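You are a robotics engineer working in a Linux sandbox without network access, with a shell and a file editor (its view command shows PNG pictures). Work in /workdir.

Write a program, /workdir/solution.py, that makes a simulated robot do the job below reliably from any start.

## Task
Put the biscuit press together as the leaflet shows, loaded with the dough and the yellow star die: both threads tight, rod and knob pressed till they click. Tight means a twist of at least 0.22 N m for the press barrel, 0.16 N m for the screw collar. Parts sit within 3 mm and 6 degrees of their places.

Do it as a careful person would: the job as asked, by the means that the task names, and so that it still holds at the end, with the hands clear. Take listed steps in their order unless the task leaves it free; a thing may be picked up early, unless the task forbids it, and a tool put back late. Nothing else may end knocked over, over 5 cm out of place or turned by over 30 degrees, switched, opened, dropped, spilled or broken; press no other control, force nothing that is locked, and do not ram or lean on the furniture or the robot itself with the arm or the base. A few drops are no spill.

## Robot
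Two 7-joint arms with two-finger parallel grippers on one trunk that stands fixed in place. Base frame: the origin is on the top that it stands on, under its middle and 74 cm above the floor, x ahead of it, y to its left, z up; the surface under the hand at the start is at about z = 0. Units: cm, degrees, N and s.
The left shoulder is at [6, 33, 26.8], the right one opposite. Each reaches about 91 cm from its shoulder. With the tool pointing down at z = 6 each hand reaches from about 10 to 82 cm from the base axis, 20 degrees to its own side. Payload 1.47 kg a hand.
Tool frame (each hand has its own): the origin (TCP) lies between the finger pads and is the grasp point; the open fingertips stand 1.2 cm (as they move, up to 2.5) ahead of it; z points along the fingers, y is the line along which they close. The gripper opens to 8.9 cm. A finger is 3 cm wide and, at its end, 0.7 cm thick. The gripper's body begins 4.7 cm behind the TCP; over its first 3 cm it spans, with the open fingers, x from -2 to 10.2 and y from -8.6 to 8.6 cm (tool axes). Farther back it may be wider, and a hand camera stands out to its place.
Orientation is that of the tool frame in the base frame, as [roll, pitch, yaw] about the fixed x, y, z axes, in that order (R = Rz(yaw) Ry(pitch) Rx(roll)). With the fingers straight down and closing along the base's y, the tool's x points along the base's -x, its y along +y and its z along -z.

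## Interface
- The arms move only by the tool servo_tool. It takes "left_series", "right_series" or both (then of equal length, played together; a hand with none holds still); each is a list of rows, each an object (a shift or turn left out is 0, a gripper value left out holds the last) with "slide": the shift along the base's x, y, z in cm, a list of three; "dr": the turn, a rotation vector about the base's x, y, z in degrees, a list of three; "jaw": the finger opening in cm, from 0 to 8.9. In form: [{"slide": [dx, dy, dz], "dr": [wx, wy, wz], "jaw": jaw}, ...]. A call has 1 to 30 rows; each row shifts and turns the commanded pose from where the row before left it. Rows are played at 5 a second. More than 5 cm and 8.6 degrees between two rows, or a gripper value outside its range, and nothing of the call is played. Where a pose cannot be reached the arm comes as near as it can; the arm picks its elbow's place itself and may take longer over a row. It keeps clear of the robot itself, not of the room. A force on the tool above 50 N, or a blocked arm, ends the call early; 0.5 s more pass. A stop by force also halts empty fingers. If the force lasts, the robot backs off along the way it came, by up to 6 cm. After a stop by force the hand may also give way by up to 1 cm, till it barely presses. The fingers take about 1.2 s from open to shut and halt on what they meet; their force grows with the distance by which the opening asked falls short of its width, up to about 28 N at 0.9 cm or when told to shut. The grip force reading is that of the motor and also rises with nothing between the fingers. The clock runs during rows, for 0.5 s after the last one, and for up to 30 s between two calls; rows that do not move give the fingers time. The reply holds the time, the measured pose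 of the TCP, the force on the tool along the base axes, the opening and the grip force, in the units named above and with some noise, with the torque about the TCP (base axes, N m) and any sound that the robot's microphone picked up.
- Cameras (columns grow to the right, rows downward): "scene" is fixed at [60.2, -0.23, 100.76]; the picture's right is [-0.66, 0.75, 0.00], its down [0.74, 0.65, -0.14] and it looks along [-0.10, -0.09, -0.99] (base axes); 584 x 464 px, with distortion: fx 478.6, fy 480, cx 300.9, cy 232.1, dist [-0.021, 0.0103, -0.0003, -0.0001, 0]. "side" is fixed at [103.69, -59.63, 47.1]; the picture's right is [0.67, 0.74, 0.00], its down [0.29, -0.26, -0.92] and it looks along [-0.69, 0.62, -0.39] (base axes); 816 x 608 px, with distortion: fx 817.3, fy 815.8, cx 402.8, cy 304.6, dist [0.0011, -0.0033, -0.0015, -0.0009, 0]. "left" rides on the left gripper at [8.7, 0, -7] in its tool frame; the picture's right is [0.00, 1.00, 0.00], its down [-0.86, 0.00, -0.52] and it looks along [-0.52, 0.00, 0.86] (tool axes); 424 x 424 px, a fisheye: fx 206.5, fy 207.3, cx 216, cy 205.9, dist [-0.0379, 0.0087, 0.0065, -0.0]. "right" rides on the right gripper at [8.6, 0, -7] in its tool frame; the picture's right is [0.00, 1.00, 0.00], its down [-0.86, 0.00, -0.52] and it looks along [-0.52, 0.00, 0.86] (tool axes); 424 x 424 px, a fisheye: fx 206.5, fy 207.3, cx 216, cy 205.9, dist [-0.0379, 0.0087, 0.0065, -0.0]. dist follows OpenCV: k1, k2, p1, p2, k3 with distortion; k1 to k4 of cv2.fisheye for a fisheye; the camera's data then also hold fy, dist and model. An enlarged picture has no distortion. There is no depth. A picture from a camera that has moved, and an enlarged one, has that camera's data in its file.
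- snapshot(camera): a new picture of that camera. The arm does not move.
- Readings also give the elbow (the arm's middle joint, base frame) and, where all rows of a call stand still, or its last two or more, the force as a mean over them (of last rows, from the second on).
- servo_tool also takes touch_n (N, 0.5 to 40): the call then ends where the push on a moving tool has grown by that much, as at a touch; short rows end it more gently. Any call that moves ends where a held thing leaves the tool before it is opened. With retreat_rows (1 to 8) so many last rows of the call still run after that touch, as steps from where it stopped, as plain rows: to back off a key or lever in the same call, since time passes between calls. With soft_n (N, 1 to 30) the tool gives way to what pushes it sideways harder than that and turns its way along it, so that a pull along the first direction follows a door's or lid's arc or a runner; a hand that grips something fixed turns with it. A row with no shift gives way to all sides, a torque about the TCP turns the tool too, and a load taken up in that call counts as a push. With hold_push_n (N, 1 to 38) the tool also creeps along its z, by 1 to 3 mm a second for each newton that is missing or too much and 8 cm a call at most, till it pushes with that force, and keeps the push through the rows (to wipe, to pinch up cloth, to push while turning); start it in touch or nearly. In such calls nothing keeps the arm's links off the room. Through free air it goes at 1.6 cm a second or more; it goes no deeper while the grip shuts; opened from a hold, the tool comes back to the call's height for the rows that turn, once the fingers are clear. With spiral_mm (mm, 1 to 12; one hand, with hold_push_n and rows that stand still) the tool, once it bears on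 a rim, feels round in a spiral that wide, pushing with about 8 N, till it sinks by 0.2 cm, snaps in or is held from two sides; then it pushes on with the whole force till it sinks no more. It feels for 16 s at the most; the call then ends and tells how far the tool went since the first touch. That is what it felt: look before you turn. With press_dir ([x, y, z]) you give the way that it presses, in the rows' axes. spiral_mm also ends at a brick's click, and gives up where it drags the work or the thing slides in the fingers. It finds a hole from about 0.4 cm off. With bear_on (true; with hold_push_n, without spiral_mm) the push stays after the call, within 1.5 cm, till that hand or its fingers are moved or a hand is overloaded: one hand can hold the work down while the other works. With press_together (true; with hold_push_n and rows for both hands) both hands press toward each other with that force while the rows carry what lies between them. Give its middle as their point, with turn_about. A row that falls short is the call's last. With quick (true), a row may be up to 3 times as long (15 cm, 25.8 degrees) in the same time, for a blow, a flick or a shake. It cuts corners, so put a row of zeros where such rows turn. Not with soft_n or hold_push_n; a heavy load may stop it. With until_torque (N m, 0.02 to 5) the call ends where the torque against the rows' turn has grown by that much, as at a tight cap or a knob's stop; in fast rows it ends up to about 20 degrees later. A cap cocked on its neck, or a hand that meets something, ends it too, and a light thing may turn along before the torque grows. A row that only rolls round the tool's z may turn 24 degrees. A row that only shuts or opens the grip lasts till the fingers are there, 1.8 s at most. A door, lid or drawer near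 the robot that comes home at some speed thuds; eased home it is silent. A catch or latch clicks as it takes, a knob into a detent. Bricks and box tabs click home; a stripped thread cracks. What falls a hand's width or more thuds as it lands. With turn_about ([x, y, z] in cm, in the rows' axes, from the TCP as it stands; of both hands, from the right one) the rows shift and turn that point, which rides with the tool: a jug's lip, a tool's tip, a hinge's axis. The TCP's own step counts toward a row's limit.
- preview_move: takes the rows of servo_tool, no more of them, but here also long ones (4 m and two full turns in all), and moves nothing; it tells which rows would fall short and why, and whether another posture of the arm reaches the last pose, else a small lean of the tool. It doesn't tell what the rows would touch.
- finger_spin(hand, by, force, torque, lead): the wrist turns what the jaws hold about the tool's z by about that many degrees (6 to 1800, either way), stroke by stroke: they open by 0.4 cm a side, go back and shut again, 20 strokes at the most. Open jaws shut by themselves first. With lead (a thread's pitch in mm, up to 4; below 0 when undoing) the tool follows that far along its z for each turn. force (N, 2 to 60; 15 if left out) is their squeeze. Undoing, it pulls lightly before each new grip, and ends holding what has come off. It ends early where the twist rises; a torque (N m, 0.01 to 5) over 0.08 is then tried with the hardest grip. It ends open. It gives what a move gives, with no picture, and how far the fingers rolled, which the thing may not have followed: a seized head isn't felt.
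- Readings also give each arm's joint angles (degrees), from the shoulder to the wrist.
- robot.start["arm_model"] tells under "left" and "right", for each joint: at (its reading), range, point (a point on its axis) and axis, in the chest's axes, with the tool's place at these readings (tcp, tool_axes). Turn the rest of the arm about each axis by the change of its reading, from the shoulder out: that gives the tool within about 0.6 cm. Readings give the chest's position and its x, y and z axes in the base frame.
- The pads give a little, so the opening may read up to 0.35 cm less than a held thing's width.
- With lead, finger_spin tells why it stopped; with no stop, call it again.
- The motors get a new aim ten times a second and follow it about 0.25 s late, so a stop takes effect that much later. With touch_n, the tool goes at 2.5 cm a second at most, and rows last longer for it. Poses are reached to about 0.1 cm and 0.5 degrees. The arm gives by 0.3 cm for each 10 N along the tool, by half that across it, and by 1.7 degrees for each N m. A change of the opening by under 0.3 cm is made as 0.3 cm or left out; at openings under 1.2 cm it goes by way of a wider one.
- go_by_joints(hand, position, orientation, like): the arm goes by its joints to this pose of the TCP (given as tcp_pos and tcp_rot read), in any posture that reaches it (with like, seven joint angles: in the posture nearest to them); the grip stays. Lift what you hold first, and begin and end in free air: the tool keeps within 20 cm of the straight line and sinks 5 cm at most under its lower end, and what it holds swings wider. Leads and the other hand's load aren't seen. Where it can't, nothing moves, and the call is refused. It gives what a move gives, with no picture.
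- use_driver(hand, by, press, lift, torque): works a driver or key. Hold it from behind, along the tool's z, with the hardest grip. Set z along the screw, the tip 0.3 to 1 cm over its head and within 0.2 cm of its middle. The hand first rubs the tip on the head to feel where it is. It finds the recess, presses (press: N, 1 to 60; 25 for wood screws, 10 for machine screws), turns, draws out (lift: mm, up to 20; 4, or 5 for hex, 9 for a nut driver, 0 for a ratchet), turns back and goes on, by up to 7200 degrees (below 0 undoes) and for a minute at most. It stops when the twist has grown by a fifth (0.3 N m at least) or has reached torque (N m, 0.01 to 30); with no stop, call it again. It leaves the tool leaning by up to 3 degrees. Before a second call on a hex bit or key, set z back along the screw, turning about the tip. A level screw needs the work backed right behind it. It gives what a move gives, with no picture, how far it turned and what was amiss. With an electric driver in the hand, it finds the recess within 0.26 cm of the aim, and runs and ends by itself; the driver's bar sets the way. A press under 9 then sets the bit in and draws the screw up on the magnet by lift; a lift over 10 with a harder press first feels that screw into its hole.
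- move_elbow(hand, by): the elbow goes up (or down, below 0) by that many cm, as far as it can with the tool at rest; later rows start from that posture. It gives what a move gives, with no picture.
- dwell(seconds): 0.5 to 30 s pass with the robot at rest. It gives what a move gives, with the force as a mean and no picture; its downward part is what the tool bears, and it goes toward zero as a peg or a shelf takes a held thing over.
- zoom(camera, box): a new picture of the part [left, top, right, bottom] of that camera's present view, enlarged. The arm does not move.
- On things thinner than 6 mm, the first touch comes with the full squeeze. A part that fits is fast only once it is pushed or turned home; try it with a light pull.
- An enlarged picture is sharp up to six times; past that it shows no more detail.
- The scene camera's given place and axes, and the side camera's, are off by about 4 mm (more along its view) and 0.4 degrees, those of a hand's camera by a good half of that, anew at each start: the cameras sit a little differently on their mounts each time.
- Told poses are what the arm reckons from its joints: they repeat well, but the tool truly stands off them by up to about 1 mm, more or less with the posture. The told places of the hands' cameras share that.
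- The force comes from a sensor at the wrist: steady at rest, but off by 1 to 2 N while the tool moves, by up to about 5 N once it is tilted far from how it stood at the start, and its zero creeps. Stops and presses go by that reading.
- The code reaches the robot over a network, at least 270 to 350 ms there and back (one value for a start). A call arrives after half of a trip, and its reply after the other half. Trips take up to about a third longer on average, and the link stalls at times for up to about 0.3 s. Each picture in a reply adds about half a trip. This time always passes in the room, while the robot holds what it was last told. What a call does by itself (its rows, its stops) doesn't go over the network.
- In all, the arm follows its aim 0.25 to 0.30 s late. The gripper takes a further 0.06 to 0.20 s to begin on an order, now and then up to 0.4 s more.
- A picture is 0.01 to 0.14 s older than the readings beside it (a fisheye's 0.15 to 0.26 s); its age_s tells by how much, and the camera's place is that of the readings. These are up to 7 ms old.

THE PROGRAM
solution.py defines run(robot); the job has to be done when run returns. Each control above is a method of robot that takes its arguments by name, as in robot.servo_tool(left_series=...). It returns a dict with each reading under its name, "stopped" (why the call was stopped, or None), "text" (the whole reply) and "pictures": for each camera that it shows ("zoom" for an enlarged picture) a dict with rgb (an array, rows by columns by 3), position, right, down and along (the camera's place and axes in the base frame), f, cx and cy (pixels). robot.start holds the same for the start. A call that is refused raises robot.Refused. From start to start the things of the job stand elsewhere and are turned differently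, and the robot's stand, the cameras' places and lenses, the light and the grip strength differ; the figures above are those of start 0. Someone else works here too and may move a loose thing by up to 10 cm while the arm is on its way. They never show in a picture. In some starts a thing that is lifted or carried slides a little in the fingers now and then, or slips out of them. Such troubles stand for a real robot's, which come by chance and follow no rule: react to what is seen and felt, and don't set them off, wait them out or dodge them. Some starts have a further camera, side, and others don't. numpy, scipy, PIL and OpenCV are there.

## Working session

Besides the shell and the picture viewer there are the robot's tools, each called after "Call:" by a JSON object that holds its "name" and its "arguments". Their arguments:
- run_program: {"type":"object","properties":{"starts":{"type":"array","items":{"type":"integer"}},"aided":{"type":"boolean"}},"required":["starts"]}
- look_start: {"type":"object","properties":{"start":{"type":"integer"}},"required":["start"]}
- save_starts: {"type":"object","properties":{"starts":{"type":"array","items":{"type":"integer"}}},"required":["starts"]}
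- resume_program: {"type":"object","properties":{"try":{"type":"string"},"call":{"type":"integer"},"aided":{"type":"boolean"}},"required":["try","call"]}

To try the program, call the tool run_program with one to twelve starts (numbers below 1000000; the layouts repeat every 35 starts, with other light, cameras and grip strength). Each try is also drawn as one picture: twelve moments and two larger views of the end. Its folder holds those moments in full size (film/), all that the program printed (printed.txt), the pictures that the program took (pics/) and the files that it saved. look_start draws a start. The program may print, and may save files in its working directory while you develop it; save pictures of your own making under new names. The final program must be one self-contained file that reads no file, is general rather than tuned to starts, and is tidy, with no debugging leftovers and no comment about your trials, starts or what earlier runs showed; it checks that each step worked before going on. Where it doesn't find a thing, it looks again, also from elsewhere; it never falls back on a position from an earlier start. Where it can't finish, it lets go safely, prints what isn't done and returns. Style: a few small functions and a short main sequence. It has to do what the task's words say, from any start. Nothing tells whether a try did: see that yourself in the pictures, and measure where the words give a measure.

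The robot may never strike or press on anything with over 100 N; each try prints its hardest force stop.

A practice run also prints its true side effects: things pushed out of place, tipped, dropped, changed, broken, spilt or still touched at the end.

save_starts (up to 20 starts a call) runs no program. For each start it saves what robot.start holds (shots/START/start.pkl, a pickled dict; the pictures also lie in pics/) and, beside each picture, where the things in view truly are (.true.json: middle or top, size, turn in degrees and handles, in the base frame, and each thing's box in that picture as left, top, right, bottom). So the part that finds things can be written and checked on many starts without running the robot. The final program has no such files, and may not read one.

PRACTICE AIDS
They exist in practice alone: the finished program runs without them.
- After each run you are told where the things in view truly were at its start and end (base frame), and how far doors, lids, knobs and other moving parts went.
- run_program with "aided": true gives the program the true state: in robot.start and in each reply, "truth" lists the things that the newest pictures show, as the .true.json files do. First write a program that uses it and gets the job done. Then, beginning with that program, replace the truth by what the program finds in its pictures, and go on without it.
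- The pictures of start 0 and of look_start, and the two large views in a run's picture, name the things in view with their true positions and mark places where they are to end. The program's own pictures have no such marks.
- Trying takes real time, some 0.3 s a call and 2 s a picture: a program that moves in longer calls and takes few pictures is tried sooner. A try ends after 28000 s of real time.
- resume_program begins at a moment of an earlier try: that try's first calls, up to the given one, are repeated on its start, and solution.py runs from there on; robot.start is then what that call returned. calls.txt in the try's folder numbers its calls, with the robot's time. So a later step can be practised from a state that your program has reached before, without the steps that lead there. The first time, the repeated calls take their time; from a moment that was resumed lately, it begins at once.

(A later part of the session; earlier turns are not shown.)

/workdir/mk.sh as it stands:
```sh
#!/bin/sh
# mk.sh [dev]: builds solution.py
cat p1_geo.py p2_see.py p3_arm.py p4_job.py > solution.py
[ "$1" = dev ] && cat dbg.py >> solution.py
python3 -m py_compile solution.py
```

```bash
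cd /workdir && sh mk.sh dev && wc -l solution.py && sed -n 285,442p p4_job.py
```

```text
1719 solution.py
    for azimuth in range(0, 360, 45):
        pose = frame(0 * Z, -Z, heading(azimuth))
        axis = load.moved(pose).axis
        pose = swing(axis, axis * (Z if abs(axis[2]) > .85 else 1 - Z), 0 * Z) @ pose
        points = outline(load.moved(pose))
        lowest = min(points[:, 2].min(), to_world(pose, gripper_points(rig.jaw(hand)))[:, 2].min() - .2)
        for spot in product(range(38, 59, 4), range(-32, 33, 4), [-lowest]):
            floor = floor_under(rig, points * [1.3, 1.3, 1] + spot)
            gap, place = clearance(points + spot, things, 4), shift(spot + floor[0] * Z) @ pose
            if np.ptp(floor) == 0 and gap > -3:
                places.append(Grip(-gap, load.moved(place), place, rig.jaw(hand), 3, rig.jaw(hand) + 2.4))
    _, place, joints = easiest(rig, [hand], places, (), 3)
    rig.travel(hand, backed(place.pose, 6), joints)
    rig.feel(hand, shift(-.1 * Z) @ place.pose, .2, touch_n=3)
    rig.let_go(hand)
    rig.things[name] = place.thing
    rig.back_off(hand, 10)


def takers_grips(rig, giver, name):
    """The three best grips on the top of a held part that keep clear of the holding fingers."""
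    given, grips = rig.pose(giver), []
    for grip in top_grips(name, rig.load(giver)):
        gap = clearance(to_world(grip.pose, gripper_points(grip.width)), gripper(given, rig.jaw(giver)))
        cost = -20 * min(gap, .2) - abs(grip.pose[:3, 1] @ given[:3, 1]) - .1 * grip.pose[:3, 0] @ given[:3, 2]
        grips += [grip._replace(cost=cost)] * bool(gap > -.2)
    return sorted(grips, key=lambda grip: grip.cost)[:3]


def meeting_spots(rig):
    """Where over the table two hands can meet, first where a part that slips would fall on nothing."""
    others = [thing.middle[:2] for thing in rig.loose(())]
    spots = sorted(product((48, 54, 42), range(-18, 19, 6)),
                   key=lambda spot: np.hypot(spot[0] - 48, spot[1]) / 8 - min(cdist([spot], others).min(), 13))
    return [*spots[:2], (48, 0), (55, 0)]


def meeting(rig, giver, name):
    """Where the giver can hold its part out: the other hand's grip, the motion there and joints for both."""
    taker, given = OTHER[giver], rig.pose(giver)
    things = rig.floors + rig.fixtures + rig.loose(())
    for grip, z, roll, spot, yaw in product(takers_grips(rig, giver, name), (24, 30, 36), (0, 30, -30, 90, -90, 180),
                                            meeting_spots(rig), (0, 20, -20)):
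        towards, away = -given[:3, 2], -grip.pose[:3, 2]
        now = frame(grip.thing.middle, towards - away, towards + away + .01 * given[:3, 0])
        motion = frame([*spot, z], heading(90 * SIDE[giver] + yaw), Z) @ turn(roll * Z) @ np.linalg.inv(now)
        poses = {giver: [motion @ given, backed(motion @ given, 9)],
                 taker: [backed(motion @ grip.pose, grip.overlap + 10), motion @ grip.pose]}
        if all(clearance(to_world(pose, gripper_points(WIDE)), things) > 3 for way in poses.values() for pose in way):
            joints = {hand: rig.posture(hand, way, things) for hand, way in poses.items()}
            if all(found is not None for found in joints.values()):
                return grip, motion, joints
    put_down(rig, giver)
    raise Setback(f"the {name} had to be set down for a better grip")


def hand_over(rig, giver, name):
    """Passes a part that lay on its side or on its head to the other hand, which takes it by the top."""
    taker, (grip, motion, joints) = OTHER[giver], meeting(rig, giver, name)
    rig.travel(giver, motion @ rig.pose(giver), joints[giver])
    rig.set_jaw(taker, grip.opening)
    rig.travel(taker, backed(motion @ grip.pose, grip.overlap + 10), joints[taker])
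    views = []
    for stand_off in (3.5, 2.5):
        thing = rig.load(giver)
        views.append(rig.look(taker, outline(thing), 2))
        thing = refit(thing, views)
        if thing.score < SURE.get(name, .76) - .3:
            raise Setback(f"the {name} is not seen in the fingers")
        rig.held[giver] = name, in_jaws(rig, giver, thing)
        thing = rig.load(giver)
        pose = frame(thing.foot + thing.axis * (PARTS[name].tip + fingertip(grip.width)), -thing.axis,
                     (motion @ grip.pose)[:3, 0])
        rig.move(taker, backed(pose, grip.overlap + stand_off))
    close_on(rig, taker, name, grip._replace(thing=thing, pose=pose))
    rig.let_go(giver)
    rig.back_off(giver, 9)
    rig.park(giver)


def fetch(rig, name):
    """Gets the part into a hand, held by its top; tells which hand that is."""
    if not rig.held:
        pick_up(rig, name)
    (hand, (_, thing)), = rig.held.items()
    if angle(thing.axis, -Z) < 40:
        return hand
    hand_over(rig, hand, name)
    return OTHER[hand]


# ---------------------------------------------------------------- putting a part in

def watch(rig, hand, point, rises=(30, 42)):
    """Brings a hand's camera to where it sees the point from the side; tells from which azimuth."""
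    things = rig.around(hand)
    for distance, rise, azimuth in product((32, 27), rises, np.array([90, 70, 110, 50]) * SIDE[hand]):
        pose = frame(0 * Z, -heading(azimuth, 68 - rise), heading(azimuth))
        pose = shift(point + distance * heading(azimuth, 90 - rise) - (pose @ rig.mounts[hand])[:3, 3]) @ pose
        joints = rig.posture(hand, [pose], things)
        if joints is not None and rig.gap(hand, joints, things) > 3:
            rig.set_jaw(hand, WIDE)
            rig.travel(hand, pose, joints)
            return azimuth
    raise Setback("there is no place from which to watch the press")


def sight(rig, hand, name, near):
    """The press and the part held over it, as the cameras see them."""
    press, thing = rig.things["press"], rig.load(hand)
    points = np.vstack([outline(press), outline(thing)])
    points = points[abs(points[:, 2] - press.shape.height + 1) < (9 if near else 30)]
    if name == "rod":                           # it shows only against the piston, so heights are taken as known
        views, loose = [rig.look(hand, points, 1.5, ["press"])], SLIDING
    else:                                       # the working hand's view is trusted only sideways
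        views = [rig.look(hand, points, 1.5, ["press"], (.03, 1)), rig.look(OTHER[hand], points, 2, ["press"])]
        loose = (2, 2, 1, .5, .5, .5)
    press, thing = fit(press, views, loose, .6 if near else 2), refit(thing, views)
    if press.score < .5 or thing.score < SURE.get(name, .76) - .33:
        raise Setback(f"the {name} is not seen over the press")
    return press, in_jaws(rig, hand, thing).moved(rig.pose(hand)) if name == "rod" else thing


def over_press(rig, hand, azimuth=None):
    """The tool's pose that holds its part upright, a little over the press."""
    press, thing, pose = rig.things["press"], rig.load(hand), rig.pose(hand)
    if azimuth is not None:
        upright = frame(0 * Z, -Z, heading(azimuth)) @ np.linalg.inv(pose)
        thing, pose = thing.moved(upright), upright @ pose
    lean = swing(thing.axis, Z, thing.foot) if angle(thing.axis, Z) > 2 else np.eye(4)
    return shift(press.foot + (press.shape.height + 2) * Z - thing.foot) @ lean @ pose


def line_up(rig, hand, name):
    """Holds the part over the press, and moves it till the two are seen in line."""
    watcher, press = OTHER[hand], rig.things["press"]
    if (rig.pose(hand)[1, 3] - press.foot[1]) * SIDE[watcher] > 8:
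        rig.park(hand)                          # else the watcher would bar its way
    azimuth = watch(rig, watcher, to_world(press.pose, press.shape.height * Z))
    for swivel in (-55, -70, -40, 55, -125):
        pose = over_press(rig, hand, azimuth + swivel * SIDE[watcher])
        way = [pose, shift(Z * (PARTS[name].drop - press.shape.height - 2)) @ pose]
        joints = rig.posture(hand, way, rig.around(hand))
        if joints is not None:
            break
    rig.travel(hand, pose, joints)
    for look in range(6):
        press, thing = sight(rig, hand, name, look > 0)
        mouth = to_world(press.pose, PARTS[name].meets * Z)
        sag = Z * (mouth[2] - PARTS[name].meets)
        rig.things["press"] = Thing(press.shape, shift(mouth * [1, 1, 0]))
        rig.held[hand] = name, thing.moved(np.linalg.inv(rig.pose(hand)) @ shift(-sag))
        if look and max(np.linalg.norm((mouth - thing.foot)[:2]) / .2, angle(thing.axis, Z) / 3) < .75 + look / 4:
            return
        rig.move(hand, over_press(rig, hand), 1.0)
    raise Setback(f"the {name} did not come into line")
```

Call:
{"name": "run_program", "arguments": {"starts": [225,250,260,254,247,263], "aided": true}}

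```text
start 225: the program ran to its end; ended at 1216 s after 577 calls; force stops 0; side effects: none; picture: runs/055_start225/film.png
truly, at the start (base frame, cm): press foot ring middle [42.2, -1.3, 1.7], turned 62.0 degrees; star die middle [52.9, -23.2, 2.4], turned 89.0 degrees; chilled dough log middle [40.5, -13.6, 4.1], turned 5.0 degrees; piston middle [36.6, 31.8, 2.4], turned -53.0 degrees; long spring middle [33.7, 15.6, 3.8], turned 148.0 degrees; press barrel middle [36.5, -27.5, 3.5], turned 25.0 degrees; plunger rod middle [38.0, 26.0, 6.3], turned 90.0 degrees; screw collar middle [50.3, 18.0, 2.3], turned -104.0 degrees; palm knob middle [46.4, 35.0, 1.6], turned -168.0 degrees; biscuit press leaflet middle [20.5, -1.2, 13.3], turned 90.0 degrees; plunger board middle [46.0, 21.0, 1.7], turned 90.0 degrees; flower die middle [57.0, -17.3, 2.4], turned 89.0 degrees; die board middle [48.4, -23.1, 1.0], turned 89.0 degrees; heart die middle [56.7, -29.3, 2.4], turned 89.0 degrees
truly, at the end (base frame, cm): press foot ring middle [42.1, -1.1, 1.7], turned 60.0 degrees; star die middle [42.1, -1.0, 1.8], turned -143.0 degrees; chilled dough log middle [42.0, -0.8, 5.2], turned 39.0 degrees; piston middle [42.2, -1.1, 10.1], turned -93.0 degrees; long spring middle [42.2, -1.1, 16.5], turned 103.0 degrees; press barrel middle [42.1, -1.1, 7.4], turned -26.0 degrees; plunger rod middle [42.2, -1.1, 15.6], turned 56.0 degrees; screw collar middle [42.1, -1.1, 12.5], turned 41.0 degrees; palm knob middle [42.2, -1.1, 21.2], turned 156.0 degrees; plunger board middle [46.0, 21.0, 1.7], turned 90.0 degrees; die board middle [48.4, -23.1, 1.0], turned 89.0 degrees; heart die middle [56.7, -29.3, 2.4], turned 89.0 degrees; flower die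 middle [57.0, -17.3, 2.4], turned 89.0 degrees
The press is together.

start 250: the program ran to its end; ended at 1201 s after 555 calls; force stops 0; side effects: none; picture: runs/055_start250/film.png
truly, at the start (base frame, cm): press foot ring middle [46.7, -4.3, 1.7], turned 65.0 degrees; star die middle [50.4, -27.8, 2.4], turned 95.0 degrees; chilled dough log middle [40.1, -26.2, 4.1], turned 73.0 degrees; piston middle [55.1, 9.5, 2.8], turned 9.0 degrees; long spring middle [35.0, 12.5, 3.8], turned 76.0 degrees; press barrel middle [42.7, -35.1, 3.5], turned 84.0 degrees; plunger rod middle [37.7, 20.8, 6.3], turned 95.0 degrees; screw collar middle [43.7, 18.3, 2.3], turned -30.0 degrees; palm knob middle [45.9, 27.7, 1.6], turned 166.0 degrees; flower die middle [53.9, -21.5, 2.4], turned 95.0 degrees; plunger board middle [46.0, 16.5, 1.7], turned 95.0 degrees; die board middle [45.9, -28.3, 1.0], turned 95.0 degrees; biscuit press leaflet middle [19.4, 0.0, 13.3], turned 93.0 degrees; heart die middle [54.9, -33.5, 2.4], turned 95.0 degrees
truly, at the end (base frame, cm): press foot ring middle [46.6, -4.0, 1.7], turned 63.0 degrees; star die middle [46.6, -3.9, 1.8], turned -141.0 degrees; chilled dough log middle [46.5, -3.9, 5.2], turned 112.0 degrees; piston middle [46.6, -3.9, 10.1], turned -26.0 degrees; long spring middle [46.5, -4.0, 16.5], turned 37.0 degrees; press barrel middle [46.6, -4.0, 7.4], turned -95.0 degrees; plunger rod middle [46.6, -3.9, 15.6], turned 60.0 degrees; screw collar middle [46.6, -4.0, 12.5], turned 115.0 degrees; palm knob middle [46.6, -3.9, 21.2], turned 132.0 degrees; die board middle [45.9, -28.3, 1.0], turned 95.0 degrees; heart die middle [54.9, -33.5, 2.4], turned 95.0 degrees; flower die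 middle [53.9, -21.5, 2.4], turned 95.0 degrees; plunger board middle [46.0, 16.5, 1.7], turned 94.0 degrees
truly, parts that move: bakery box front wall turns from 90 (shut) to 0 (open) degrees: 0 at the start, 0 to 0 on the way, 0 at the end
The press is together.

start 260: the program ran to its end; ended at 1198 s after 573 calls; force stops 0; side effects: none; picture: runs/055_start260/film.png
truly, at the start (base frame, cm): press foot ring middle [42.2, -1.3, 1.7], turned 62.0 degrees; star die middle [52.9, -23.2, 2.4], turned 89.0 degrees; chilled dough log middle [40.5, -13.6, 4.1], turned 5.0 degrees; piston middle [36.6, 31.8, 2.4], turned -53.0 degrees; long spring middle [33.7, 15.6, 3.8], turned 148.0 degrees; press barrel middle [36.5, -27.5, 3.5], turned 25.0 degrees; plunger rod middle [38.0, 26.0, 6.3], turned 90.0 degrees; screw collar middle [50.3, 18.0, 2.3], turned -104.0 degrees; palm knob middle [46.4, 35.0, 1.6], turned -168.0 degrees; flower die middle [57.0, -17.3, 2.4], turned 89.0 degrees; die board middle [48.4, -23.1, 1.0], turned 89.0 degrees; biscuit press leaflet middle [20.5, -1.2, 13.3], turned 90.0 degrees; plunger board middle [46.0, 21.0, 1.7], turned 90.0 degrees; heart die middle [56.7, -29.3, 2.4], turned 89.0 degrees
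truly, at the end (base frame, cm): press foot ring middle [41.9, -1.2, 1.7], turned 63.0 degrees; star die middle [41.8, -1.2, 1.8], turned -144.0 degrees; chilled dough log middle [41.7, -1.2, 5.2], turned 44.0 degrees; piston middle [41.9, -1.2, 10.1], turned -120.0 degrees; long spring middle [41.8, -1.2, 16.5], turned 110.0 degrees; press barrel middle [41.9, -1.2, 7.4], turned -24.0 degrees; plunger rod middle [41.9, -1.2, 15.6], turned 54.0 degrees; screw collar middle [41.9, -1.2, 12.5], turned 46.0 degrees; palm knob middle [41.9, -1.2, 21.2], turned 157.0 degrees; plunger board middle [46.0, 21.0, 1.7], turned 90.0 degrees; die board middle [48.4, -23.1, 1.0], turned 89.0 degrees; heart die middle [56.7, -29.3, 2.4], turned 89.0 degrees; flower die middle [57.0, -17.3, 2.4], turned 89.0 degrees
Setback: the piston is no longer where it was.
The press is together.

start 254: the program ran to its end; ended at 921 s after 469 calls; force stops 0; side effects: none; picture: runs/055_start254/film.png
truly, at the start (base frame, cm): press foot ring middle [43.0, -5.5, 1.7], turned 89.0 degrees; star die middle [52.0, -25.1, 2.4], turned 103.0 degrees; chilled dough log middle [36.3, -12.7, 2.0], turned -161.0 degrees; piston middle [54.8, 8.3, 2.8], turned -153.0 degrees; long spring middle [38.6, 14.8, 3.8], turned 122.0 degrees; press barrel middle [39.9, -28.4, 3.5], turned -160.0 degrees; plunger rod middle [38.6, 21.0, 6.3], turned 88.0 degrees; screw collar middle [51.0, 15.7, 2.3], turned 5.0 degrees; palm knob middle [60.9, 23.7, 1.6], turned 176.0 degrees; plunger board middle [46.4, 15.7, 1.7], turned 88.0 degrees; biscuit press leaflet middle [20.6, -5.1, 13.3], turned 92.0 degrees; flower die middle [54.5, -18.3, 2.4], turned 103.0 degrees;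 die board middle [47.6, -26.1, 1.0], turned 103.0 degrees; heart die middle [57.2, -30.0, 2.4], turned 103.0 degrees
truly, at the end (base frame, cm): press foot ring middle [42.7, -5.6, 1.7], turned 88.0 degrees; star die middle [42.7, -5.6, 1.8], turned -142.0 degrees; chilled dough log middle [42.6, -5.8, 5.2], turned 113.0 degrees; piston middle [42.7, -5.6, 10.1], turned 176.0 degrees; long spring middle [38.6, 14.8, 3.8], turned 122.0 degrees; press barrel middle [42.7, -5.6, 7.4], turned 9.0 degrees; plunger rod middle [38.6, 21.0, 6.3], turned 88.0 degrees; screw collar middle [51.0, 15.7, 2.3], turned 5.0 degrees; palm knob middle [60.9, 23.7, 1.6], turned 176.0 degrees; die board middle [47.6, -26.1, 1.0], turned 103.0 degrees; heart die middle [57.2, -30.0, 2.4], turned 103.0 degrees; plunger board middle [46.4, 15.7, 1.7], turned 88.0 degrees; flower die middle [54.5, -18.3, 2.4], turned 103.0 degrees; biscuit press leaflet middle [20.6, -5.1, 13.3], turned 92.0 degrees
Setback: the rod is no longer where it was.
Setback: the rod is no longer where it was.
Setback: the rod is no longer where it was.
Setback: the rod is no longer where it was.
Setback: the rod is no longer where it was.
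Setback: the rod is no longer where it was.
Setback: the rod is no longer where it was.
Setback: the rod is no longer where it was.
Setback: the rod is no longer where it was.
Not done: rod, collar, spring, knob.

start 247: the program ran to its end; ended at 1291 s after 627 calls; force stops 0; side effects: none; picture: runs/055_start247/film.png
truly, at the start (base frame, cm): press foot ring middle [43.1, -1.8, 1.7], turned 110.0 degrees; star die middle [55.2, -22.9, 2.4], turned 92.0 degrees; chilled dough log middle [52.7, -13.6, 4.1], turned -82.0 degrees; piston middle [38.2, 9.4, 2.4], turned -151.0 degrees; long spring middle [54.1, 20.3, 3.8], turned -159.0 degrees; press barrel middle [41.1, -21.9, 3.5], turned -42.0 degrees; plunger rod middle [36.9, 25.4, 6.3], turned 88.0 degrees; screw collar middle [42.3, 18.7, 2.3], turned -165.0 degrees; palm knob middle [48.3, 26.6, 2.6], turned -104.0 degrees; plunger board middle [44.7, 20.2, 1.7], turned 88.0 degrees; biscuit press leaflet middle [19.1, -4.9, 13.3], turned 88.0 degrees; flower die middle [58.9, -16.7, 2.4], turned 92.0 degrees; die board middle [50.7, -23.1, 1.0], turned 92.0 degrees; heart die middle [59.4, -28.7, 2.4], turned 92.0 degrees
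truly, at the end (base frame, cm): press foot ring middle [43.0, -1.5, 1.7], turned 108.0 degrees; star die middle [42.9, -1.5, 1.8], turned -137.0 degrees; chilled dough log middle [43.0, -1.3, 5.2], turned 158.0 degrees; piston middle [43.0, -1.5, 10.1], turned -114.0 degrees; long spring middle [43.0, -1.5, 16.5], turned 165.0 degrees; press barrel middle [43.0, -1.5, 7.4], turned -69.0 degrees; plunger rod middle [43.0, -1.5, 15.6], turned 52.0 degrees; screw collar middle [43.0, -1.5, 12.5], turned -20.0 degrees; palm knob middle [43.0, -1.5, 21.2], turned -138.0 degrees; plunger board middle [44.7, 20.2, 1.7], turned 88.0 degrees; die board middle [50.7, -23.1, 1.0], turned 92.0 degrees; heart die middle [59.4, -28.7, 2.4], turned 92.0 degrees; biscuit press leaflet middle [19.1, -4.9, 13.3], turned 88.0 degrees; flower die middle [58.9, -16.7, 2.4], turned 92.0 degrees
Setback: the dough slipped from the fingers.
Setback: the piston slipped from the fingers.
The press is together.

start 263: the program ran to its end; ended at 1228 s after 583 calls; force stops 0; side effects: none; picture: runs/055_start263/film.png
truly, at the start (base frame, cm): press foot ring middle [47.5, -5.2, 1.7], turned 81.0 degrees; star die middle [49.9, -22.7, 2.4], turned 93.0 degrees; chilled dough log middle [43.9, -15.5, 4.1], turned -84.0 degrees; piston middle [37.7, 10.2, 2.4], turned 51.0 degrees; long spring middle [56.0, 11.9, 3.8], turned 156.0 degrees; press barrel middle [36.3, -29.3, 3.5], turned 37.0 degrees; plunger rod middle [38.0, 26.0, 6.3], turned 90.0 degrees; screw collar middle [54.3, 23.2, 2.3], turned -143.0 degrees; palm knob middle [57.3, 38.0, 1.6], turned -83.0 degrees; biscuit press leaflet middle [19.7, 3.8, 13.3], turned 90.0 degrees; plunger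 board middle [46.0, 21.0, 1.7], turned 90.0 degrees; flower die middle [53.6, -16.6, 2.4], turned 93.0 degrees; die board middle [45.4, -23.0, 1.0], turned 93.0 degrees; heart die middle [54.2, -28.5, 2.4], turned 93.0 degrees
truly, at the end (base frame, cm): press foot ring middle [47.3, -5.6, 1.7], turned 75.0 degrees; star die middle [47.2, -5.5, 1.8], turned -147.0 degrees; chilled dough log middle [47.3, -5.7, 5.2], turned -83.0 degrees; piston middle [47.2, -5.7, 10.1], turned 83.0 degrees; long spring middle [47.3, -5.6, 16.5], turned 114.0 degrees; press barrel middle [47.3, -5.6, 7.4], turned -53.0 degrees; plunger rod middle [47.2, -5.7, 15.6], turned 53.0 degrees; screw collar middle [47.3, -5.6, 12.5], turned 1.0 degrees; palm knob middle [47.2, -5.7, 21.2], turned -156.0 degrees; die board middle [45.4, -23.0, 1.0], turned 93.0 degrees; heart die middle [54.2, -28.5, 2.4], turned 93.0 degrees; plunger board middle [46.0, 20.9, 1.7], turned 90.0 degrees; flower die middle [53.6, -16.6, 2.4], turned 93.0 degrees; biscuit press leaflet middle [19.7, 3.8, 13.3], turned 90.0 degrees
The press is together.
```

```bash
cd /workdir && grep -n "rod" runs/055_start254/log.txt | sed 's/ q \[[^]]*\]//; s/  */ /g' | cut -c1-190 | head -70; cat dbg.py
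```

```text
369:[308] > do_step ['rod']
370:[308] > survey ['press', 'rod']
373:[312] rec rod sc 0.67 foot [38.69 20.93 1.02] tilt 0.0 err [ 0.09 -0.07 -0.03] true tilt 0 ['312_scene']
374:[313] rec rod sc 0.66 foot [38.68 20.94 1. ] tilt 0.0 err [ 0.08 -0.06 -0.05] true tilt 0 ['313_scene']
375:[314] rec rod sc 0.62 foot [ 60.51 -30.56 0.86] tilt 0.0 err [ 21.91 -51.56 -0.19] true tilt 0 ['314_scene']
376:[315] rec rod sc 0.44 foot [57.79 21.64 1.01] tilt 0.0 err [19.19 0.64 -0.04] true tilt 0 ['315_scene']
377:[315] > pick_up ['rod']
381:[318] rec rod sc 0.28 foot [38.61 20.87 0.8 ] tilt 0.0 err [ 0.01 -0.13 -0.25] true tilt 0 ['318_left']
382:[318] SETBACK in pick_up the rod is no longer where it was
386:[321] > do_step ['rod']
387:[321] > survey ['press', 'rod']
390:[325] rec rod sc 0.69 foot [38.66 20.95 0.92] tilt 0.0 err [ 0.06 -0.05 -0.13] true tilt 0 ['325_scene']
391:[326] rec rod sc 0.62 foot [ 60.45 -30.57 0.82] tilt 0.0 err [ 21.85 -51.57 -0.23] true tilt 0 ['326_scene']
392:[327] rec rod sc 0.67 foot [38.67 20.94 0.99] tilt 0.0 err [ 0.07 -0.06 -0.06] true tilt 0 ['327_scene']
393:[328] rec rod sc 0.44 foot [58.04 21.76 1.16] tilt 0.0 err [19.44 0.76 0.11] true tilt 0 ['328_scene']
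394:[328] > pick_up ['rod']
398:[331] rec rod sc 0.27 foot [38.61 20.86 0.86] tilt 0.0 err [ 0.01 -0.14 -0.19] true tilt 0 ['331_left']
399:[331] SETBACK in pick_up the rod is no longer where it was
403:[334] > do_step ['rod']
404:[334] > survey ['press', 'rod']
407:[337] > find_from_elsewhere ['rod']
409:[340] rec rod sc 0.26 foot [38.7 20.89 1.18] tilt 0.0 err [ 0.1 -0.11 0.13] true tilt 0 ['340_left']
411:[343] rec rod sc 0.08 foot [38.91 14.02 0.93] tilt 90.0 err [-4.93 -6.74 -5.37] true tilt 0 ['343_left']
413:[346] rec rod sc 0.12 foot [30.77 22.57 1.08] tilt 90.0 err [-4.77 -2.69 -5.22] true tilt 0 ['346_left']
415:[349] rec rod sc 0.23 foot [38.64 20.89 0.89] tilt 0.0 err [ 0.04 -0.11 -0.16] true tilt 0 ['349_left']
418:[353] rec rod sc 0.77 foot [35.57 32.53 0.72] tilt 90.1 err [-4.03 16.68 -5.59] true tilt 0 ['353_right']
420:[354] > pick_up ['rod']
424:[357] rec rod sc 0.07 foot [34.54 32.75 1.05] tilt 0.0 err [-4.06 11.75 0. ] true tilt 0 ['357_left']
425:[357] SETBACK in pick_up the rod is no longer where it was
429:[360] > do_step ['rod']
430:[360] > survey ['press', 'rod']
433:[364] rec rod sc 0.06 foot [40.99 35.52 1.03] tilt 0.0 err [ 2.39 14.52 -0.02] true tilt 0 ['364_scene']
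434:[365] rec rod sc 0.67 foot [38.68 20.94 0.99] tilt 0.0 err [ 0.08 -0.06 -0.06] true tilt 0 ['365_scene']
435:[366] rec rod sc 0.60 foot [ 60.19 -30.96 0.77] tilt 0.0 err [ 21.59 -51.96 -0.28] true tilt 0 ['366_scene']
436:[367] rec rod sc 0.43 foot [58.38 21.85 0.8 ] tilt 0.0 err [19.78 0.85 -0.25] true tilt 0 ['367_scene']
437:[367] > pick_up ['rod']
441:[370] rec rod sc 0.27 foot [38.56 20.88 0.95] tilt 0.0 err [-0.04 -0.12 -0.1 ] true tilt 0 ['370_left']
442:[370] SETBACK in pick_up the rod is no longer where it was
446:[373] > do_step ['rod']
447:[373] > survey ['press', 'rod']
450:[377] rec rod sc 0.68 foot [38.67 20.95 0.95] tilt 0.0 err [ 0.07 -0.05 -0.1 ] true tilt 0 ['377_scene']
451:[378] rec rod sc 0.67 foot [38.68 20.94 1. ] tilt 0.0 err [ 0.08 -0.06 -0.05] true tilt 0 ['378_scene']
452:[379] rec rod sc 0.61 foot [ 60.51 -30.56 0.94] tilt 0.0 err [ 21.91 -51.56 -0.11] true tilt 0 ['379_scene']
453:[380] rec rod sc 0.44 foot [ 37.71 -19.18 1.02] tilt 0.0 err [ -0.89 -40.18 -0.03] true tilt 0 ['380_scene']
454:[380] > pick_up ['rod']
458:[383] rec rod sc 0.28 foot [38.64 20.86 0.79] tilt 0.0 err [ 0.04 -0.14 -0.26] true tilt 0 ['383_left']
459:[383] SETBACK in pick_up the rod is no longer where it was
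463:[386] > do_step ['rod']
464:[386] > survey ['press', 'rod']
467:[389] > find_from_elsewhere ['rod']
469:[392] rec rod sc 0.25 foot [38.63 20.79 0.92] tilt 0.0 err [ 0.03 -0.21 -0.13] true tilt 0 ['392_left']
471:[395] rec rod sc 0.06 foot [35.13 20.84 0.86] tilt 0.0 err [-3.47 -0.16 -0.19] true tilt 0 ['395_left']
473:[398] rec rod sc 0.13 foot [32.46 22.17 0.65] tilt 89.9 err [-3.86 -3.56 -5.64] true tilt 0 ['398_left']
475:[401] rec rod sc 0.24 foot [38.66 20.89 0.97] tilt 0.0 err [ 0.06 -0.11 -0.08] true tilt 0 ['401_left']
478:[405] rec rod sc 0.77 foot [35.32 32.73 0.71] tilt 90.4 err [-4.24 16.9 -5.62] true tilt 0 ['405_right']
480:[406] > pick_up ['rod']
485:[410] rec rod sc 0.07 foot [32.75 39.95 0.78] tilt 0.0 err [-5.85 18.95 -0.27] true tilt 0 ['410_left']
486:[410] SETBACK in pick_up the rod is no longer where it was
490:[413] > do_step ['rod']
491:[413] > survey ['press', 'rod']
495:[418] rec rod sc 0.06 foot [41.19 35.13 0.84] tilt 0.0 err [ 2.59 14.13 -0.21] true tilt 0 ['418_scene']
496:[419] rec rod sc 0.67 foot [38.67 20.94 0.98] tilt 0.0 err [ 0.07 -0.06 -0.07] true tilt 0 ['419_scene']
497:[420] rec rod sc 0.60 foot [ 60.43 -30.65 0.99] tilt 0.0 err [ 21.83 -51.65 -0.06] true tilt 0 ['420_scene']
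498:[421] rec rod sc 0.44 foot [58.44 21.74 0.99] tilt 0.0 err [19.84 0.74 -0.06] true tilt 0 ['421_scene']
499:[421] > pick_up ['rod']
503:[424] rec rod sc 0.25 foot [38.52 20.91 0.96] tilt 0.0 err [-0.08 -0.09 -0.09] true tilt 0 ['424_left']
504:[424] SETBACK in pick_up the rod is no longer where it was
508:[427] > do_step ['rod']
509:[427] > survey ['press', 'rod']
512:[431] rec rod sc 0.68 foot [38.66 20.95 0.95] tilt 0.0 err [ 0.06 -0.05 -0.1 ] true tilt 0 ['431_scene']


# ================= development aids (not part of the final program)
import time as _time, traceback as _tb, pickle as _pk
np.set_printoptions(precision=2, suppress=True, linewidth=220)
_LOG = open("log.txt", "w"); _N = [0, 0]; _TRUTH = {}; _RIG = []
_NAME = {"press foot ring": "ring", "star die": "die", "press barrel": "barrel", "chilled dough log": "dough", "piston": "piston",
         "plunger rod": "rod", "screw collar": "collar", "long spring": "spring", "palm knob": "knob"}
def log(*a):
    print(f"[{_N[0]}]", *a, file=_LOG, flush=True)
def _shape_name(sh):
    if sh is STANDING_ROD or sh is LYING_ROD: return "rod"
    return next((n for n, s in SHAPES.items() if s is sh), "press")
_call = Rig.call
def call(self, control, **k):
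    _N[0] += 1
    if not _RIG: _RIG.append(self)
    try: r = _call(self, control, **k)
    except Setback as e:
        log("REFUSED", control, e, {a: np.round(b, 1) for a, b in k.items() if a in ("position", "like")}); raise
    for t in r.get("truth", []):
        if t["name"] in _NAME: _TRUTH[_NAME[t["name"]]] = t
    if control in ("servo_tool", "go_by_joints"):
        h = k.get("hand") or ("left" if "left_series" in k else "right")
        rows = k.get(h + "_series", [])
        what = f"jaw {rows[0]['jaw']:.1f}" if rows and "jaw" in rows[0] else f"{len(rows)} rows" if rows else "joints"
        log(f"t{r['time']:.0f}", h[0].upper(), what, self.read(h, "tcp_pos"), "F", self.read(h, "ft_force"), "Mz", r[h + "_moment"][2], "op", r[h + "_opening"], r[h + "_grip_force"],
            "q", np.round(self.read(h, "joint angles")).astype(int), "HEARD " + str(r["heard"]) if r.get("heard") else "", "STOP " + r["stopped"][:110] if r["stopped"] else "",
            "|".join(l[:120] for l in r["text"].split("\n") if not l.startswith(("left_", "right_", "chest", "time:", "stopped in", "heard")) and "joints allow" not in l))
    return r
Rig.call = call
_look = Rig.look
def look(self, camera, *a, **k):
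    v = _look(self, camera, *a, **k); v.tag = f"{_N[0]:03d}_{camera}"; v.drawn = []
    return v
Rig.look = look
def _draw(v, t):
    v.drawn.append(t)
    im = v.rgb.clip(0, 255).astype(np.uint8)[:, :, ::-1].copy()
    for t, c in zip(v.drawn[-2:], [(0, 255, 0), (255, 255, 0)]):
        for u in v.edges(t, t.shape.reach / 12)[1]: cv2.circle(im, (int(u[0] * 16), int(u[1] * 16)), 10, c, -1, cv2.LINE_AA, 4)
    cv2.imwrite(f"o{v.tag}.jpg", im)
def _tell(kind, t, views):
    n = _shape_name(t.shape); tr = _TRUTH.get("ring" if n == "press" else n); d = ""
    if tr: d = f"err {(to_world(t.pose, 1.7 * Z) if n == 'press' else t.middle) - tr['centre']} true tilt {tr.get('tilt', 0)}"
    log("  ", kind, n, f"sc {t.score:.2f} foot", t.foot, f"tilt {angle(t.axis, Z):.1f}", d, [v.tag for v in views])
    for v in views: _draw(v, t)
_fit, _rec, _depth = fit, recognise, [0]
_vinit = View.__init__
def _init(self, picture, tint, point, *a, **k):
    _vinit(self, picture, tint, point, *a, **k); self.made = (picture, tint, point)
View.__init__ = _init
def _plain(t):
    s = t.shape
    return ("box", s.low, s.high, t.pose) if isinstance(s, Box) else (_shape_name(s) if s is not STANDING_ROD else "press", s.stretches, s.colours, t.pose)
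_SAVED = set()
def _dump(thing, views, a, t):
    for v in views:
        if v.tag not in _SAVED:
            _SAVED.add(v.tag); p, tint, point = v.made
            _pk.dump(({**p, "rgb": cv2.imencode(".jpg", p["rgb"], [1, 97])[1]}, tint, point, v.slack), open(f"v{v.tag}.pkl", "wb"))
    with open("fits.pkl", "ab") as f:
        _pk.dump(dict(n=_N[0], thing=_plain(thing), out=_plain(t), score=t.score, args=a, truth=dict(_TRUTH), views=[(v.tag, [_plain(x) for x in v.screens]) for v in views]), f)
def fit(thing, views, *a, **k):
    t = _fit(thing, views, *a, **k)
    if not _depth[0] and isinstance(t.shape, Round): _dump(thing, views, a, t)
    if not _depth[0] and isinstance(t.shape, Round): _tell("fit", t, views)
    return t
def recognise(name, shape, views, *a, **k):
    _depth[0] += 1
    try: t = _rec(name, shape, views, *a, **k)
    finally: _depth[0] -= 1
    _tell("rec", t, views)
    return t
def _wrap(n, show=False):
    f = globals()[n]
    def g(*a, **k):
        log(">", n, [x for x in a if isinstance(x, str)]) if not show else None
        t0 = _time.process_time()
        try: r = f(*a, **k)
        except Exception as e:
            if not getattr(e, "told", 0): log("SETBACK in", n, e if isinstance(e, Setback) else "Error " + _tb.format_exc()); e.told = 1
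            raise
        if show: log("  ", n, "->", show(r), f"{_time.process_time() - t0:.1f}s")
        return r
    globals()[n] = g
for _n in ("do_step", "survey", "pick_up", "hand_over", "line_up", "put_in", "tighten", "steady", "recover", "put_down", "check", "find_from_elsewhere", "lower", "tip_out", "poke", "press_down"): _wrap(_n)
_wrap("seen_in_place", lambda r: f"sc {r.score:.2f} foot {r.foot} tilt {angle(r.axis, Z):.1f}")
_wrap("twist", lambda r: f"{r:.3f}")
_wrap("free_swing", lambda r: np.round(r[:3]))
_wrap("easiest", lambda r: (r[0], "z", r[1].pose[:3, 2], "x", r[1].pose[:3, 0], np.round(r[2])))
_run = run
def run(robot):
    for t in robot.start.get("truth", []):
        if t["name"] in _NAME: _TRUTH[_NAME[t["name"]]] = t
    try: _run(robot)
    except Exception:
        log(_tb.format_exc()); print(_tb.format_exc()[-200:])
    log("cpu", _time.process_time())
```

```bash
cd /workdir && cat p2_see.py
```

```text
# ---------------------------------------------------------------- seeing

# Each colour is bounded by lines p * violet + q * cool > limit, measured from the table's own tint.
COLOURS = {
    "red": [(1, 0, .35), (0, -1, 0)],
    "pink": [(1, 0, .28), (0, 1, .04), (1.2, -1, 0)],
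    "blue": [(0, 1, .62)],
    "yellow": [(-1, 0, .3)],
    "dough": [(-3, 0, .15), (1, 0, -.3)],
    "white": [(0, 1, .3), (0, -1, -.62), (-1, 0, -.3)],
    "metal": [(0, 1, .27), (-1, 0, -.35)],
    "coil": [(2, 1, .36), (-1, 0, -.35)],
    "wood": [(0, -1, -.2), (0, 1, -.2), (1, 0, -.12), (-1, 0, -.12)],
    "board": [(0, 2, .15), (0, -1, -.28)],
}
TABLE = np.array([(8, -58, -1), (70, 52, 9)])    # where things may be
WAYS = 8                                        # edge directions told apart
LAYER = {colour: WAYS + k for k, colour in enumerate(COLOURS)}


def chroma(rgb):
    r, g, b = np.log(rgb + 4).transpose(2, 0, 1)
    return np.array([r + b - 2 * g, b - r])


def table_tint(rgb):
    violet, cool = chroma(cv2.GaussianBlur(rgb.astype(np.float32), (0, 0), 1.5))
    wood = (abs(violet + .13) < .12) & (abs(cool + .5) < .25)
    return np.array([np.median(violet[wood]), np.percentile(cool[wood], 40)])


def colour_map(rgb, tint, name, scale):
    violet, cool = chroma(rgb) - tint[:, None, None]
    margin = np.min([p * violet + q * cool - limit for p, q, limit in COLOURS[name]], axis=0)
    share = (.5 + margin / .16).clip(0, 1).astype(np.float32)
    if name == "coil" and scale > 8:            # grey and finely striped, with the gaps filled in
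        disc = cv2.getStructuringElement(cv2.MORPH_ELLIPSE, (int(.7 * scale + 1.5) | 1,) * 2)
        shade = np.log(rgb + 8)
        stripes = np.linalg.norm(shade - cv2.GaussianBlur(shade, (0, 0), max(.06 * scale, 1.2)), axis=2)
        share, stripes = (cv2.morphologyEx(m, cv2.MORPH_CLOSE, disc) for m in (share, stripes))
        share = np.minimum(share, (cv2.morphologyEx(stripes, cv2.MORPH_OPEN, disc) * 14 - .5).clip(0))
    return share


class View:
    """An undistorted picture of what lies round a point, and what hides things in it."""

    def __init__(self, picture, tint, point, screens=(), slack=(.03, .03)):
        self.axes = np.array([picture["right"], picture["down"], picture["along"]])
        self.eye, self.f = np.array(picture["position"]), picture["f"]
        self.centre = np.array([picture["cx"], picture["cy"]])
        self.screens, self.slack = screens, np.array(slack)
        self.scale = self.f / (self.axes[2] @ (point - self.eye))
        self.rgb = cv2.GaussianBlur(picture["rgb"].astype(np.float32), (0, 0), .7)
        self.shrink = min(1, 10 / self.scale)
        self.coil = colour_map(self.rgb, tint, "coil", self.scale)
        small, coil = (cv2.GaussianBlur(cv2.resize(m, None, fx=self.shrink, fy=self.shrink,
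                                                   interpolation=cv2.INTER_AREA), (0, 0), .5)
                       for m in (self.rgb, self.coil))
        gx, gy = (cv2.Sobel(np.log(small + 8), -1, *k) / 8 for k in ((1, 0), (0, 1)))
        ways = [np.linalg.norm(gx * np.cos(a) + gy * np.sin(a), axis=2) for a in np.arange(WAYS) * np.pi / WAYS]
        ways = (ways - .6 * np.roll(ways, WAYS // 2, axis=0)).clip(0) ** 2
        hues = {c: coil if c == "coil" else colour_map(small, tint, c, 0) for c in COLOURS}
        hues["red"] = (hues["red"] + .6 * hues["pink"]).clip(0, 1)      # glare turns it pink
        self.layers = np.array([*(ways / (ways + .035 ** 2)), *hues.values()], np.float32)

    def pixels(self, points):
        local = (points - self.eye) @ self.axes.T
        return self.f * local[..., :2] / local[..., 2:] + self.centre

    def rays(self, pixels):
        return np.c_[(pixels - self.centre) / self.f, np.ones(len(pixels))] @ self.axes

    def at_height(self, pixels, z):
        rays = self.rays(np.atleast_2d(pixels))
        return self.eye + rays * (z - self.eye[2]) / rays[:, 2:]

    def shows(self, points, screens):
        """Which of the points are in the picture with none of the screens in front of them."""
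        pixels = self.pixels(points)
        shown = ((pixels > 2) & (pixels < np.array(self.rgb.shape[1::-1]) - 3)).all(1)
        for thing in screens:
            shown &= thing.cast(self.eye, points - self.eye)[0] > 1 - .06 * self.scale / self.f
        return shown

    def before(self, thing):
        """The other things that may stand in front of this one."""
        sight = unit(thing.middle - self.eye)
        return [other for other in self.screens if other.shape is not thing.shape and
                np.linalg.norm(np.cross(other.middle - self.eye, sight)) < other.shape.reach + thing.shape.reach]

    def table_top(self):
        """The outline, in pixels, of all the wood that the picture shows."""
        wood = cv2.erode(np.uint8(self.layers[LAYER["wood"]] > .5), np.ones((7, 7)))
        _, labels, stats, _ = cv2.connectedComponentsWithStats(cv2.dilate(wood, np.ones((7, 7))))
        large = np.flatnonzero(stats[:, cv2.CC_STAT_AREA] > wood.sum() / 10)
        pixels = cv2.findNonZero(np.uint8(np.isin(labels, large) & (labels > 0)))
        return np.zeros((1, 2)) if pixels is None else cv2.convexHull(pixels)[:, 0] / self.shrink

    def edges(self, thing, step):
        """The thing's visible edge points, their pixels and the edges' normals in the picture."""
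        points, tangents = thing.shape.edges(to_local(thing.pose, self.eye), step)
        points, tangents = to_world(thing.pose, points), tangents @ thing.pose[:3, :3].T
        shown = self.shows(points, [thing, *self.before(thing)])
        pixels = self.pixels(points[shown])
        normals = (self.pixels(points[shown] + .01 * tangents[shown]) - pixels) @ [[0, 1], [-1, 0]]
        return points[shown], pixels, normals / (np.linalg.norm(normals, axis=1)[:, None] + 1e-9)

    def match(self, thing, within=0.0):
        """The thing slid level, by that many cm at most, to where it looks most like the picture."""
        shape, home = thing.shape, self.pixels(thing.middle)
        _, rim, normals = self.edges(thing, shape.reach / 8)
        way = np.round(np.arctan2(normals[:, 1], normals[:, 0]) * WAYS / np.pi).astype(int) % WAYS
        grid = home + (np.mgrid[-13:14, -13:14].reshape(2, -1).T * shape.reach / 11
                       * self.f / (self.axes[2] @ (thing.middle - self.eye)))
        depth, colour = thing.cast(self.eye, self.rays(grid))
        inside = np.isfinite(depth)
        beside = cv2.dilate(inside.reshape(27, 27).astype(np.uint8), np.ones((3, 3))).ravel() > inside
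        depth[~inside] = self.axes[2] @ (thing.middle - self.eye)
        shown = self.shows(self.eye + self.rays(grid) * depth[:, None], self.before(thing))
        tinted = inside & shown & np.isin(colour, list(COLOURS))
        if len(rim) < 8:
            return Thing(shape, thing.pose)
        span = int(within * self.scale * self.shrink)
        steps = np.mgrid[-span:span + 1, -span:span + 1].reshape(2, -1).T

        def mean(layer, pixels, default=0.0):
            u, v = np.round((pixels.T + .5) * self.shrink - .5).astype(int)
            height, width = self.layers.shape[1:]
            index = ((layer * height + v) * width + u)[:, None] + steps @ [1, width]
            return (self.layers.take(index, mode="clip").sum(0) + 2 * default) / (len(u) + 2)

        hue = (mean(np.array([LAYER[c] for c in colour[tinted]], int), grid[tinted], .7)
               - .6 * mean(LAYER[shape.colour], grid[beside & shown]))
        edge = hue if shape.colour == "coil" else mean(way, rim)
        scores = np.sqrt(edge.clip(0) * hue.clip(0)) * min(1, 2 * shown[inside].mean() if inside.any() else 0)
        best = scores.argmax()
        place = self.at_height(home + steps[best] / self.shrink, thing.middle[2])[0]
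        return Thing(shape, shift(place - thing.middle) @ thing.pose, float(scores[best]))

    def misfit(self, thing, within):
        """For each edge point: how far off the picture's edge lies, and how much that counts."""
        points, pixels, normals = self.edges(thing, thing.shape.reach / 20)
        if len(points) == 0:
            return points, pixels, normals, np.zeros(0), np.zeros(0)
        image = 5 * self.coil if thing.shape.colour == "coil" else np.sqrt(self.rgb)
        span = max(within * self.scale, 2.0)
        offsets = np.linspace(-span, span, 21)
        ahead, behind = (cv2.remap(image, np.float32(pixels[:, None] + (offsets + s)[:, None] * normals[:, None]),
                                   None, cv2.INTER_LINEAR, borderMode=cv2.BORDER_REPLICATE)
                         for s in np.array([1, -1]) * max(span / 10, 1))
        contrast = np.linalg.norm(np.atleast_3d(ahead - behind), axis=2)
        peak = (contrast[:, 1:-1] >= np.maximum(contrast[:, :-2], contrast[:, 2:])) * contrast[:, 1:-1]
        best = (np.sqrt(peak) * np.exp(-(offsets[1:-1] / span) ** 2)).argmax(1)
        before, top, after = (contrast[np.arange(len(best)), best + k] for k in range(3))
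        fine = ((after - before) / (2 * (2 * top - before - after) + 1e-6)).clip(-1, 1)
        off, noise = offsets[best + 1] + fine * span / 10, max(span / 3, .7)
        sure = 1 - 1 / (1 + (peak.max(1).clip(None, top) / .5) ** 2)
        return points, pixels, normals, off, np.sqrt(sure / (noise ** 2 + off ** 2) * min(1, 100 / len(off)))

    def offset(self, thing, within):
        """Like misfit, for the thing as a whole."""
        found, home = self.match(thing, within), self.pixels(thing.middle)
        weight = np.full(2, found.score * 10 / self.scale)
        return np.tile(thing.middle, (2, 1)), np.tile(home, (2, 1)), np.eye(2), self.pixels(found.middle) - home, weight


def fit(thing, views, loose=(1, 1, 1, 15, 15, 15), within=.5):
    """The thing shifted and turned so that its edges lie on those of all the views.

    Each view may be off sideways, downward and in scale by its own slack.
    """
    sigma = np.r_[loose, np.ravel([[*view.slack, .015] for view in views])]
    state, first = np.zeros(len(sigma)), thing
    for span in [None, *np.geomspace(max(.4, thing.shape.reach / 14), .08, 8)]:
        rows, gaps = [np.diag(1 / sigma)], [-state / sigma]
        for k, view in enumerate(views):
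            own = slice(6 + 3 * k, 9 + 3 * k)
            slips = np.c_[view.axes[:2].T, view.eye - thing.middle]
            seen = thing.moved(shift(slips @ state[own]))
            points, pixels, normals, off, weight = view.misfit(seen, span) if span else view.offset(seen, within)
            pull = np.c_[normals * view.f, -((pixels - view.centre) * normals).sum(1)] @ view.axes
            pull /= (points - view.eye) @ view.axes[2:].T
            row = np.zeros((len(points), len(sigma)))
            row[:, :6], row[:, own] = np.c_[pull, np.radians(np.cross(points - seen.middle, pull))], pull @ slips
            rows.append(row * weight[:, None])
            gaps.append(off * weight)
        state += np.linalg.lstsq(np.vstack(rows), np.concatenate(gaps), rcond=None)[0]
        thing = first.moved(shift(state[:3]) @ turn(state[3:6], first.middle))
    thing.score = np.mean([view.match(thing.moved(shift(slip[:2] @ view.axes[:2])), .11).score
                           for view, slip in zip(views, state[6:].reshape(-1, 3))])
    return thing


def polish(thing, view, pivots, steps=(8, 4)):
    """The thing swung about its middle, and slid a little, for as long as it matches better."""
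    thing = view.match(thing, .5)
    for step in steps:
        for _ in range(4):
            best = max((view.match(thing.moved(turn(sign * step * pivot, thing.middle)), .4)
                        for pivot in pivots for sign in (-1, 1)), key=score)
            if best.score < thing.score + .005:
                break
            thing = best
    return thing


def score(thing):
    return thing.score


def outline(thing, step=.7):
    return to_world(thing.pose, thing.shape.edges(9 * X, step)[0])


def end_for_end(thing):
    return thing.moved(turn(180 * thing.pose[:3, 0], thing.middle))


def rest_poses(name, shape, tilt):
    """The thing at that tilt, turned every way, at the height where it is likely to rest."""
    if name == "leaflet":
        return [Thing(shape, turn(a * Z) @ turn(60.5 * Y)) for a in range(-9, 10, 3)]
    if name == "board":
        return [Thing(shape, turn(a * Z)) for a in range(-28, 29, 4)]
    if name == "rod" and tilt == 0:
        return [Thing(STANDING_ROD, shift(Z))]
    shape = LYING_ROD if name == "rod" else shape
    floors = {"press": [0], "die": [.5] if tilt else [2, .5], "blue die": [2], "pink die": [2]}.get(name, [.5])
    things = [Thing(shape, frame(0 * Z, heading(a, tilt))) for a in range(0, 360, 15 if tilt % 180 else 360)]
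    return [thing.moved(shift(Z * (floor - outline(thing)[:, 2].min()))) for thing, floor in product(things, floors)]


def blobs(view, shape, count, screens=()):
    """The points on the table where the shape's colour gathers most, in patches of about its size."""
    share = view.layers[LAYER[shape.colour]]
    pixels = (np.mgrid[:share.shape[0], :share.shape[1]][::-1].reshape(2, -1).T + .5) / view.shrink - .5
    places = view.at_height(pixels, 2.0)
    top = cv2.fillConvexPoly(np.zeros(share.shape), np.int32(view.table_top() * view.shrink), 1).ravel()
    within = top * ((places > TABLE[0]) & (places < TABLE[1])).all(1)
    size = getattr(shape, "radius", shape.reach / 1.5) * view.scale * view.shrink
    share = (cv2.GaussianBlur(share * within.reshape(share.shape), (0, 0), .6 * size, borderType=cv2.BORDER_CONSTANT)
             - isinstance(shape, Round) * cv2.GaussianBlur(share, (0, 0), 2 * size))
    peaks = np.flatnonzero((share == cv2.dilate(share, np.ones((int(size) + 2,) * 2))) & (share > .08))
    places = places[peaks[np.argsort(-share.flat[peaks])]]
    return places[view.shows(view.at_height(view.pixels(places), 0), screens)][:count]


def merit(thing, views):
    """The match, less something for what is out of sight, since that proves nothing."""
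    return thing.score - .3 * np.mean([~view.shows(outline(thing), view.before(thing)) for view in views])


def search(poses, view, point, within):
    """The best match among the poses, each with its colour about where the point is seen."""
    pixel, marks = view.pixels(point), [to_world(thing.pose, thing.shape.mark) for thing in poses]
    return max((view.match(thing.moved(shift(view.at_height(pixel, mark[2])[0] - mark)), within)
                for thing, mark in zip(poses, marks)), key=lambda thing: merit(thing, [view]))


def recognise(name, shape, views, point, guesses=()):
    """The thing with its colour near that point, resting in the way that fits the views best."""
    view, tilts, found, fits = views[-1], RESTS.get(name, (0,)), [], []
    for tilt in tilts:
        alike = [guess for guess in guesses if tilt % 180 and abs(angle(guess.axis, Z) - tilt) < 15]
        found.append(search(rest_poses(name, shape, tilt) + alike, view, point, 2.5))
    for rank, (thing, tilt) in enumerate(zip(found, tilts)):
        if thing.score < max(map(score, found)) - .25:
            continue
        sway = .01, .01, .01
        if thing.shape is LYING_ROD:            # its thin end shows best in the first view, which is the steepest
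            thing = max((polish(way, views[0], [Z], (8, 4, 2)) for way in (thing, end_for_end(thing))), key=score)
            sway = .5, .5, 3
        elif tilt % 180:
            thing, sway = polish(thing, view, [Z, unit(np.cross(Z, thing.axis))]), (8, 8, 8)
        elif name == "die" and len(views) > 1:  # it may lean a little, which takes two views to tell
            sway = 12, 12, .01
            thing = fit(thing, views, (1, 1, .7, *sway))
        thing = fit(thing, views, (1, 1, .7, *sway))
        askew = max(abs(angle(thing.axis, Z) - tilt) - 15, 0)
        fits.append((thing, merit(thing, views) - .03 * rank - .03 * (rank > 1) - .004 * askew))
    return max(fits, key=lambda found: found[1])[0]


def find_flat(name, view):
    """Fits of the leaflet or a board, one for each patch of its colour, the best first."""
    shape, found = SHAPES[name], []
    for point in blobs(view, shape, 3):
        best = max((search(rest_poses(name, shape, 0), view, point + np.r_[step, 0] * shape.reach / 3,
                           1 + shape.reach / 4) for step in product((-1, 0, 1), repeat=2)), key=score)
        found.append(fit(polish(best, view, [Z], (1,)), [view], (2, 2, .01, .01, .01, 3)))
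    return sorted(found, key=score, reverse=True)
```

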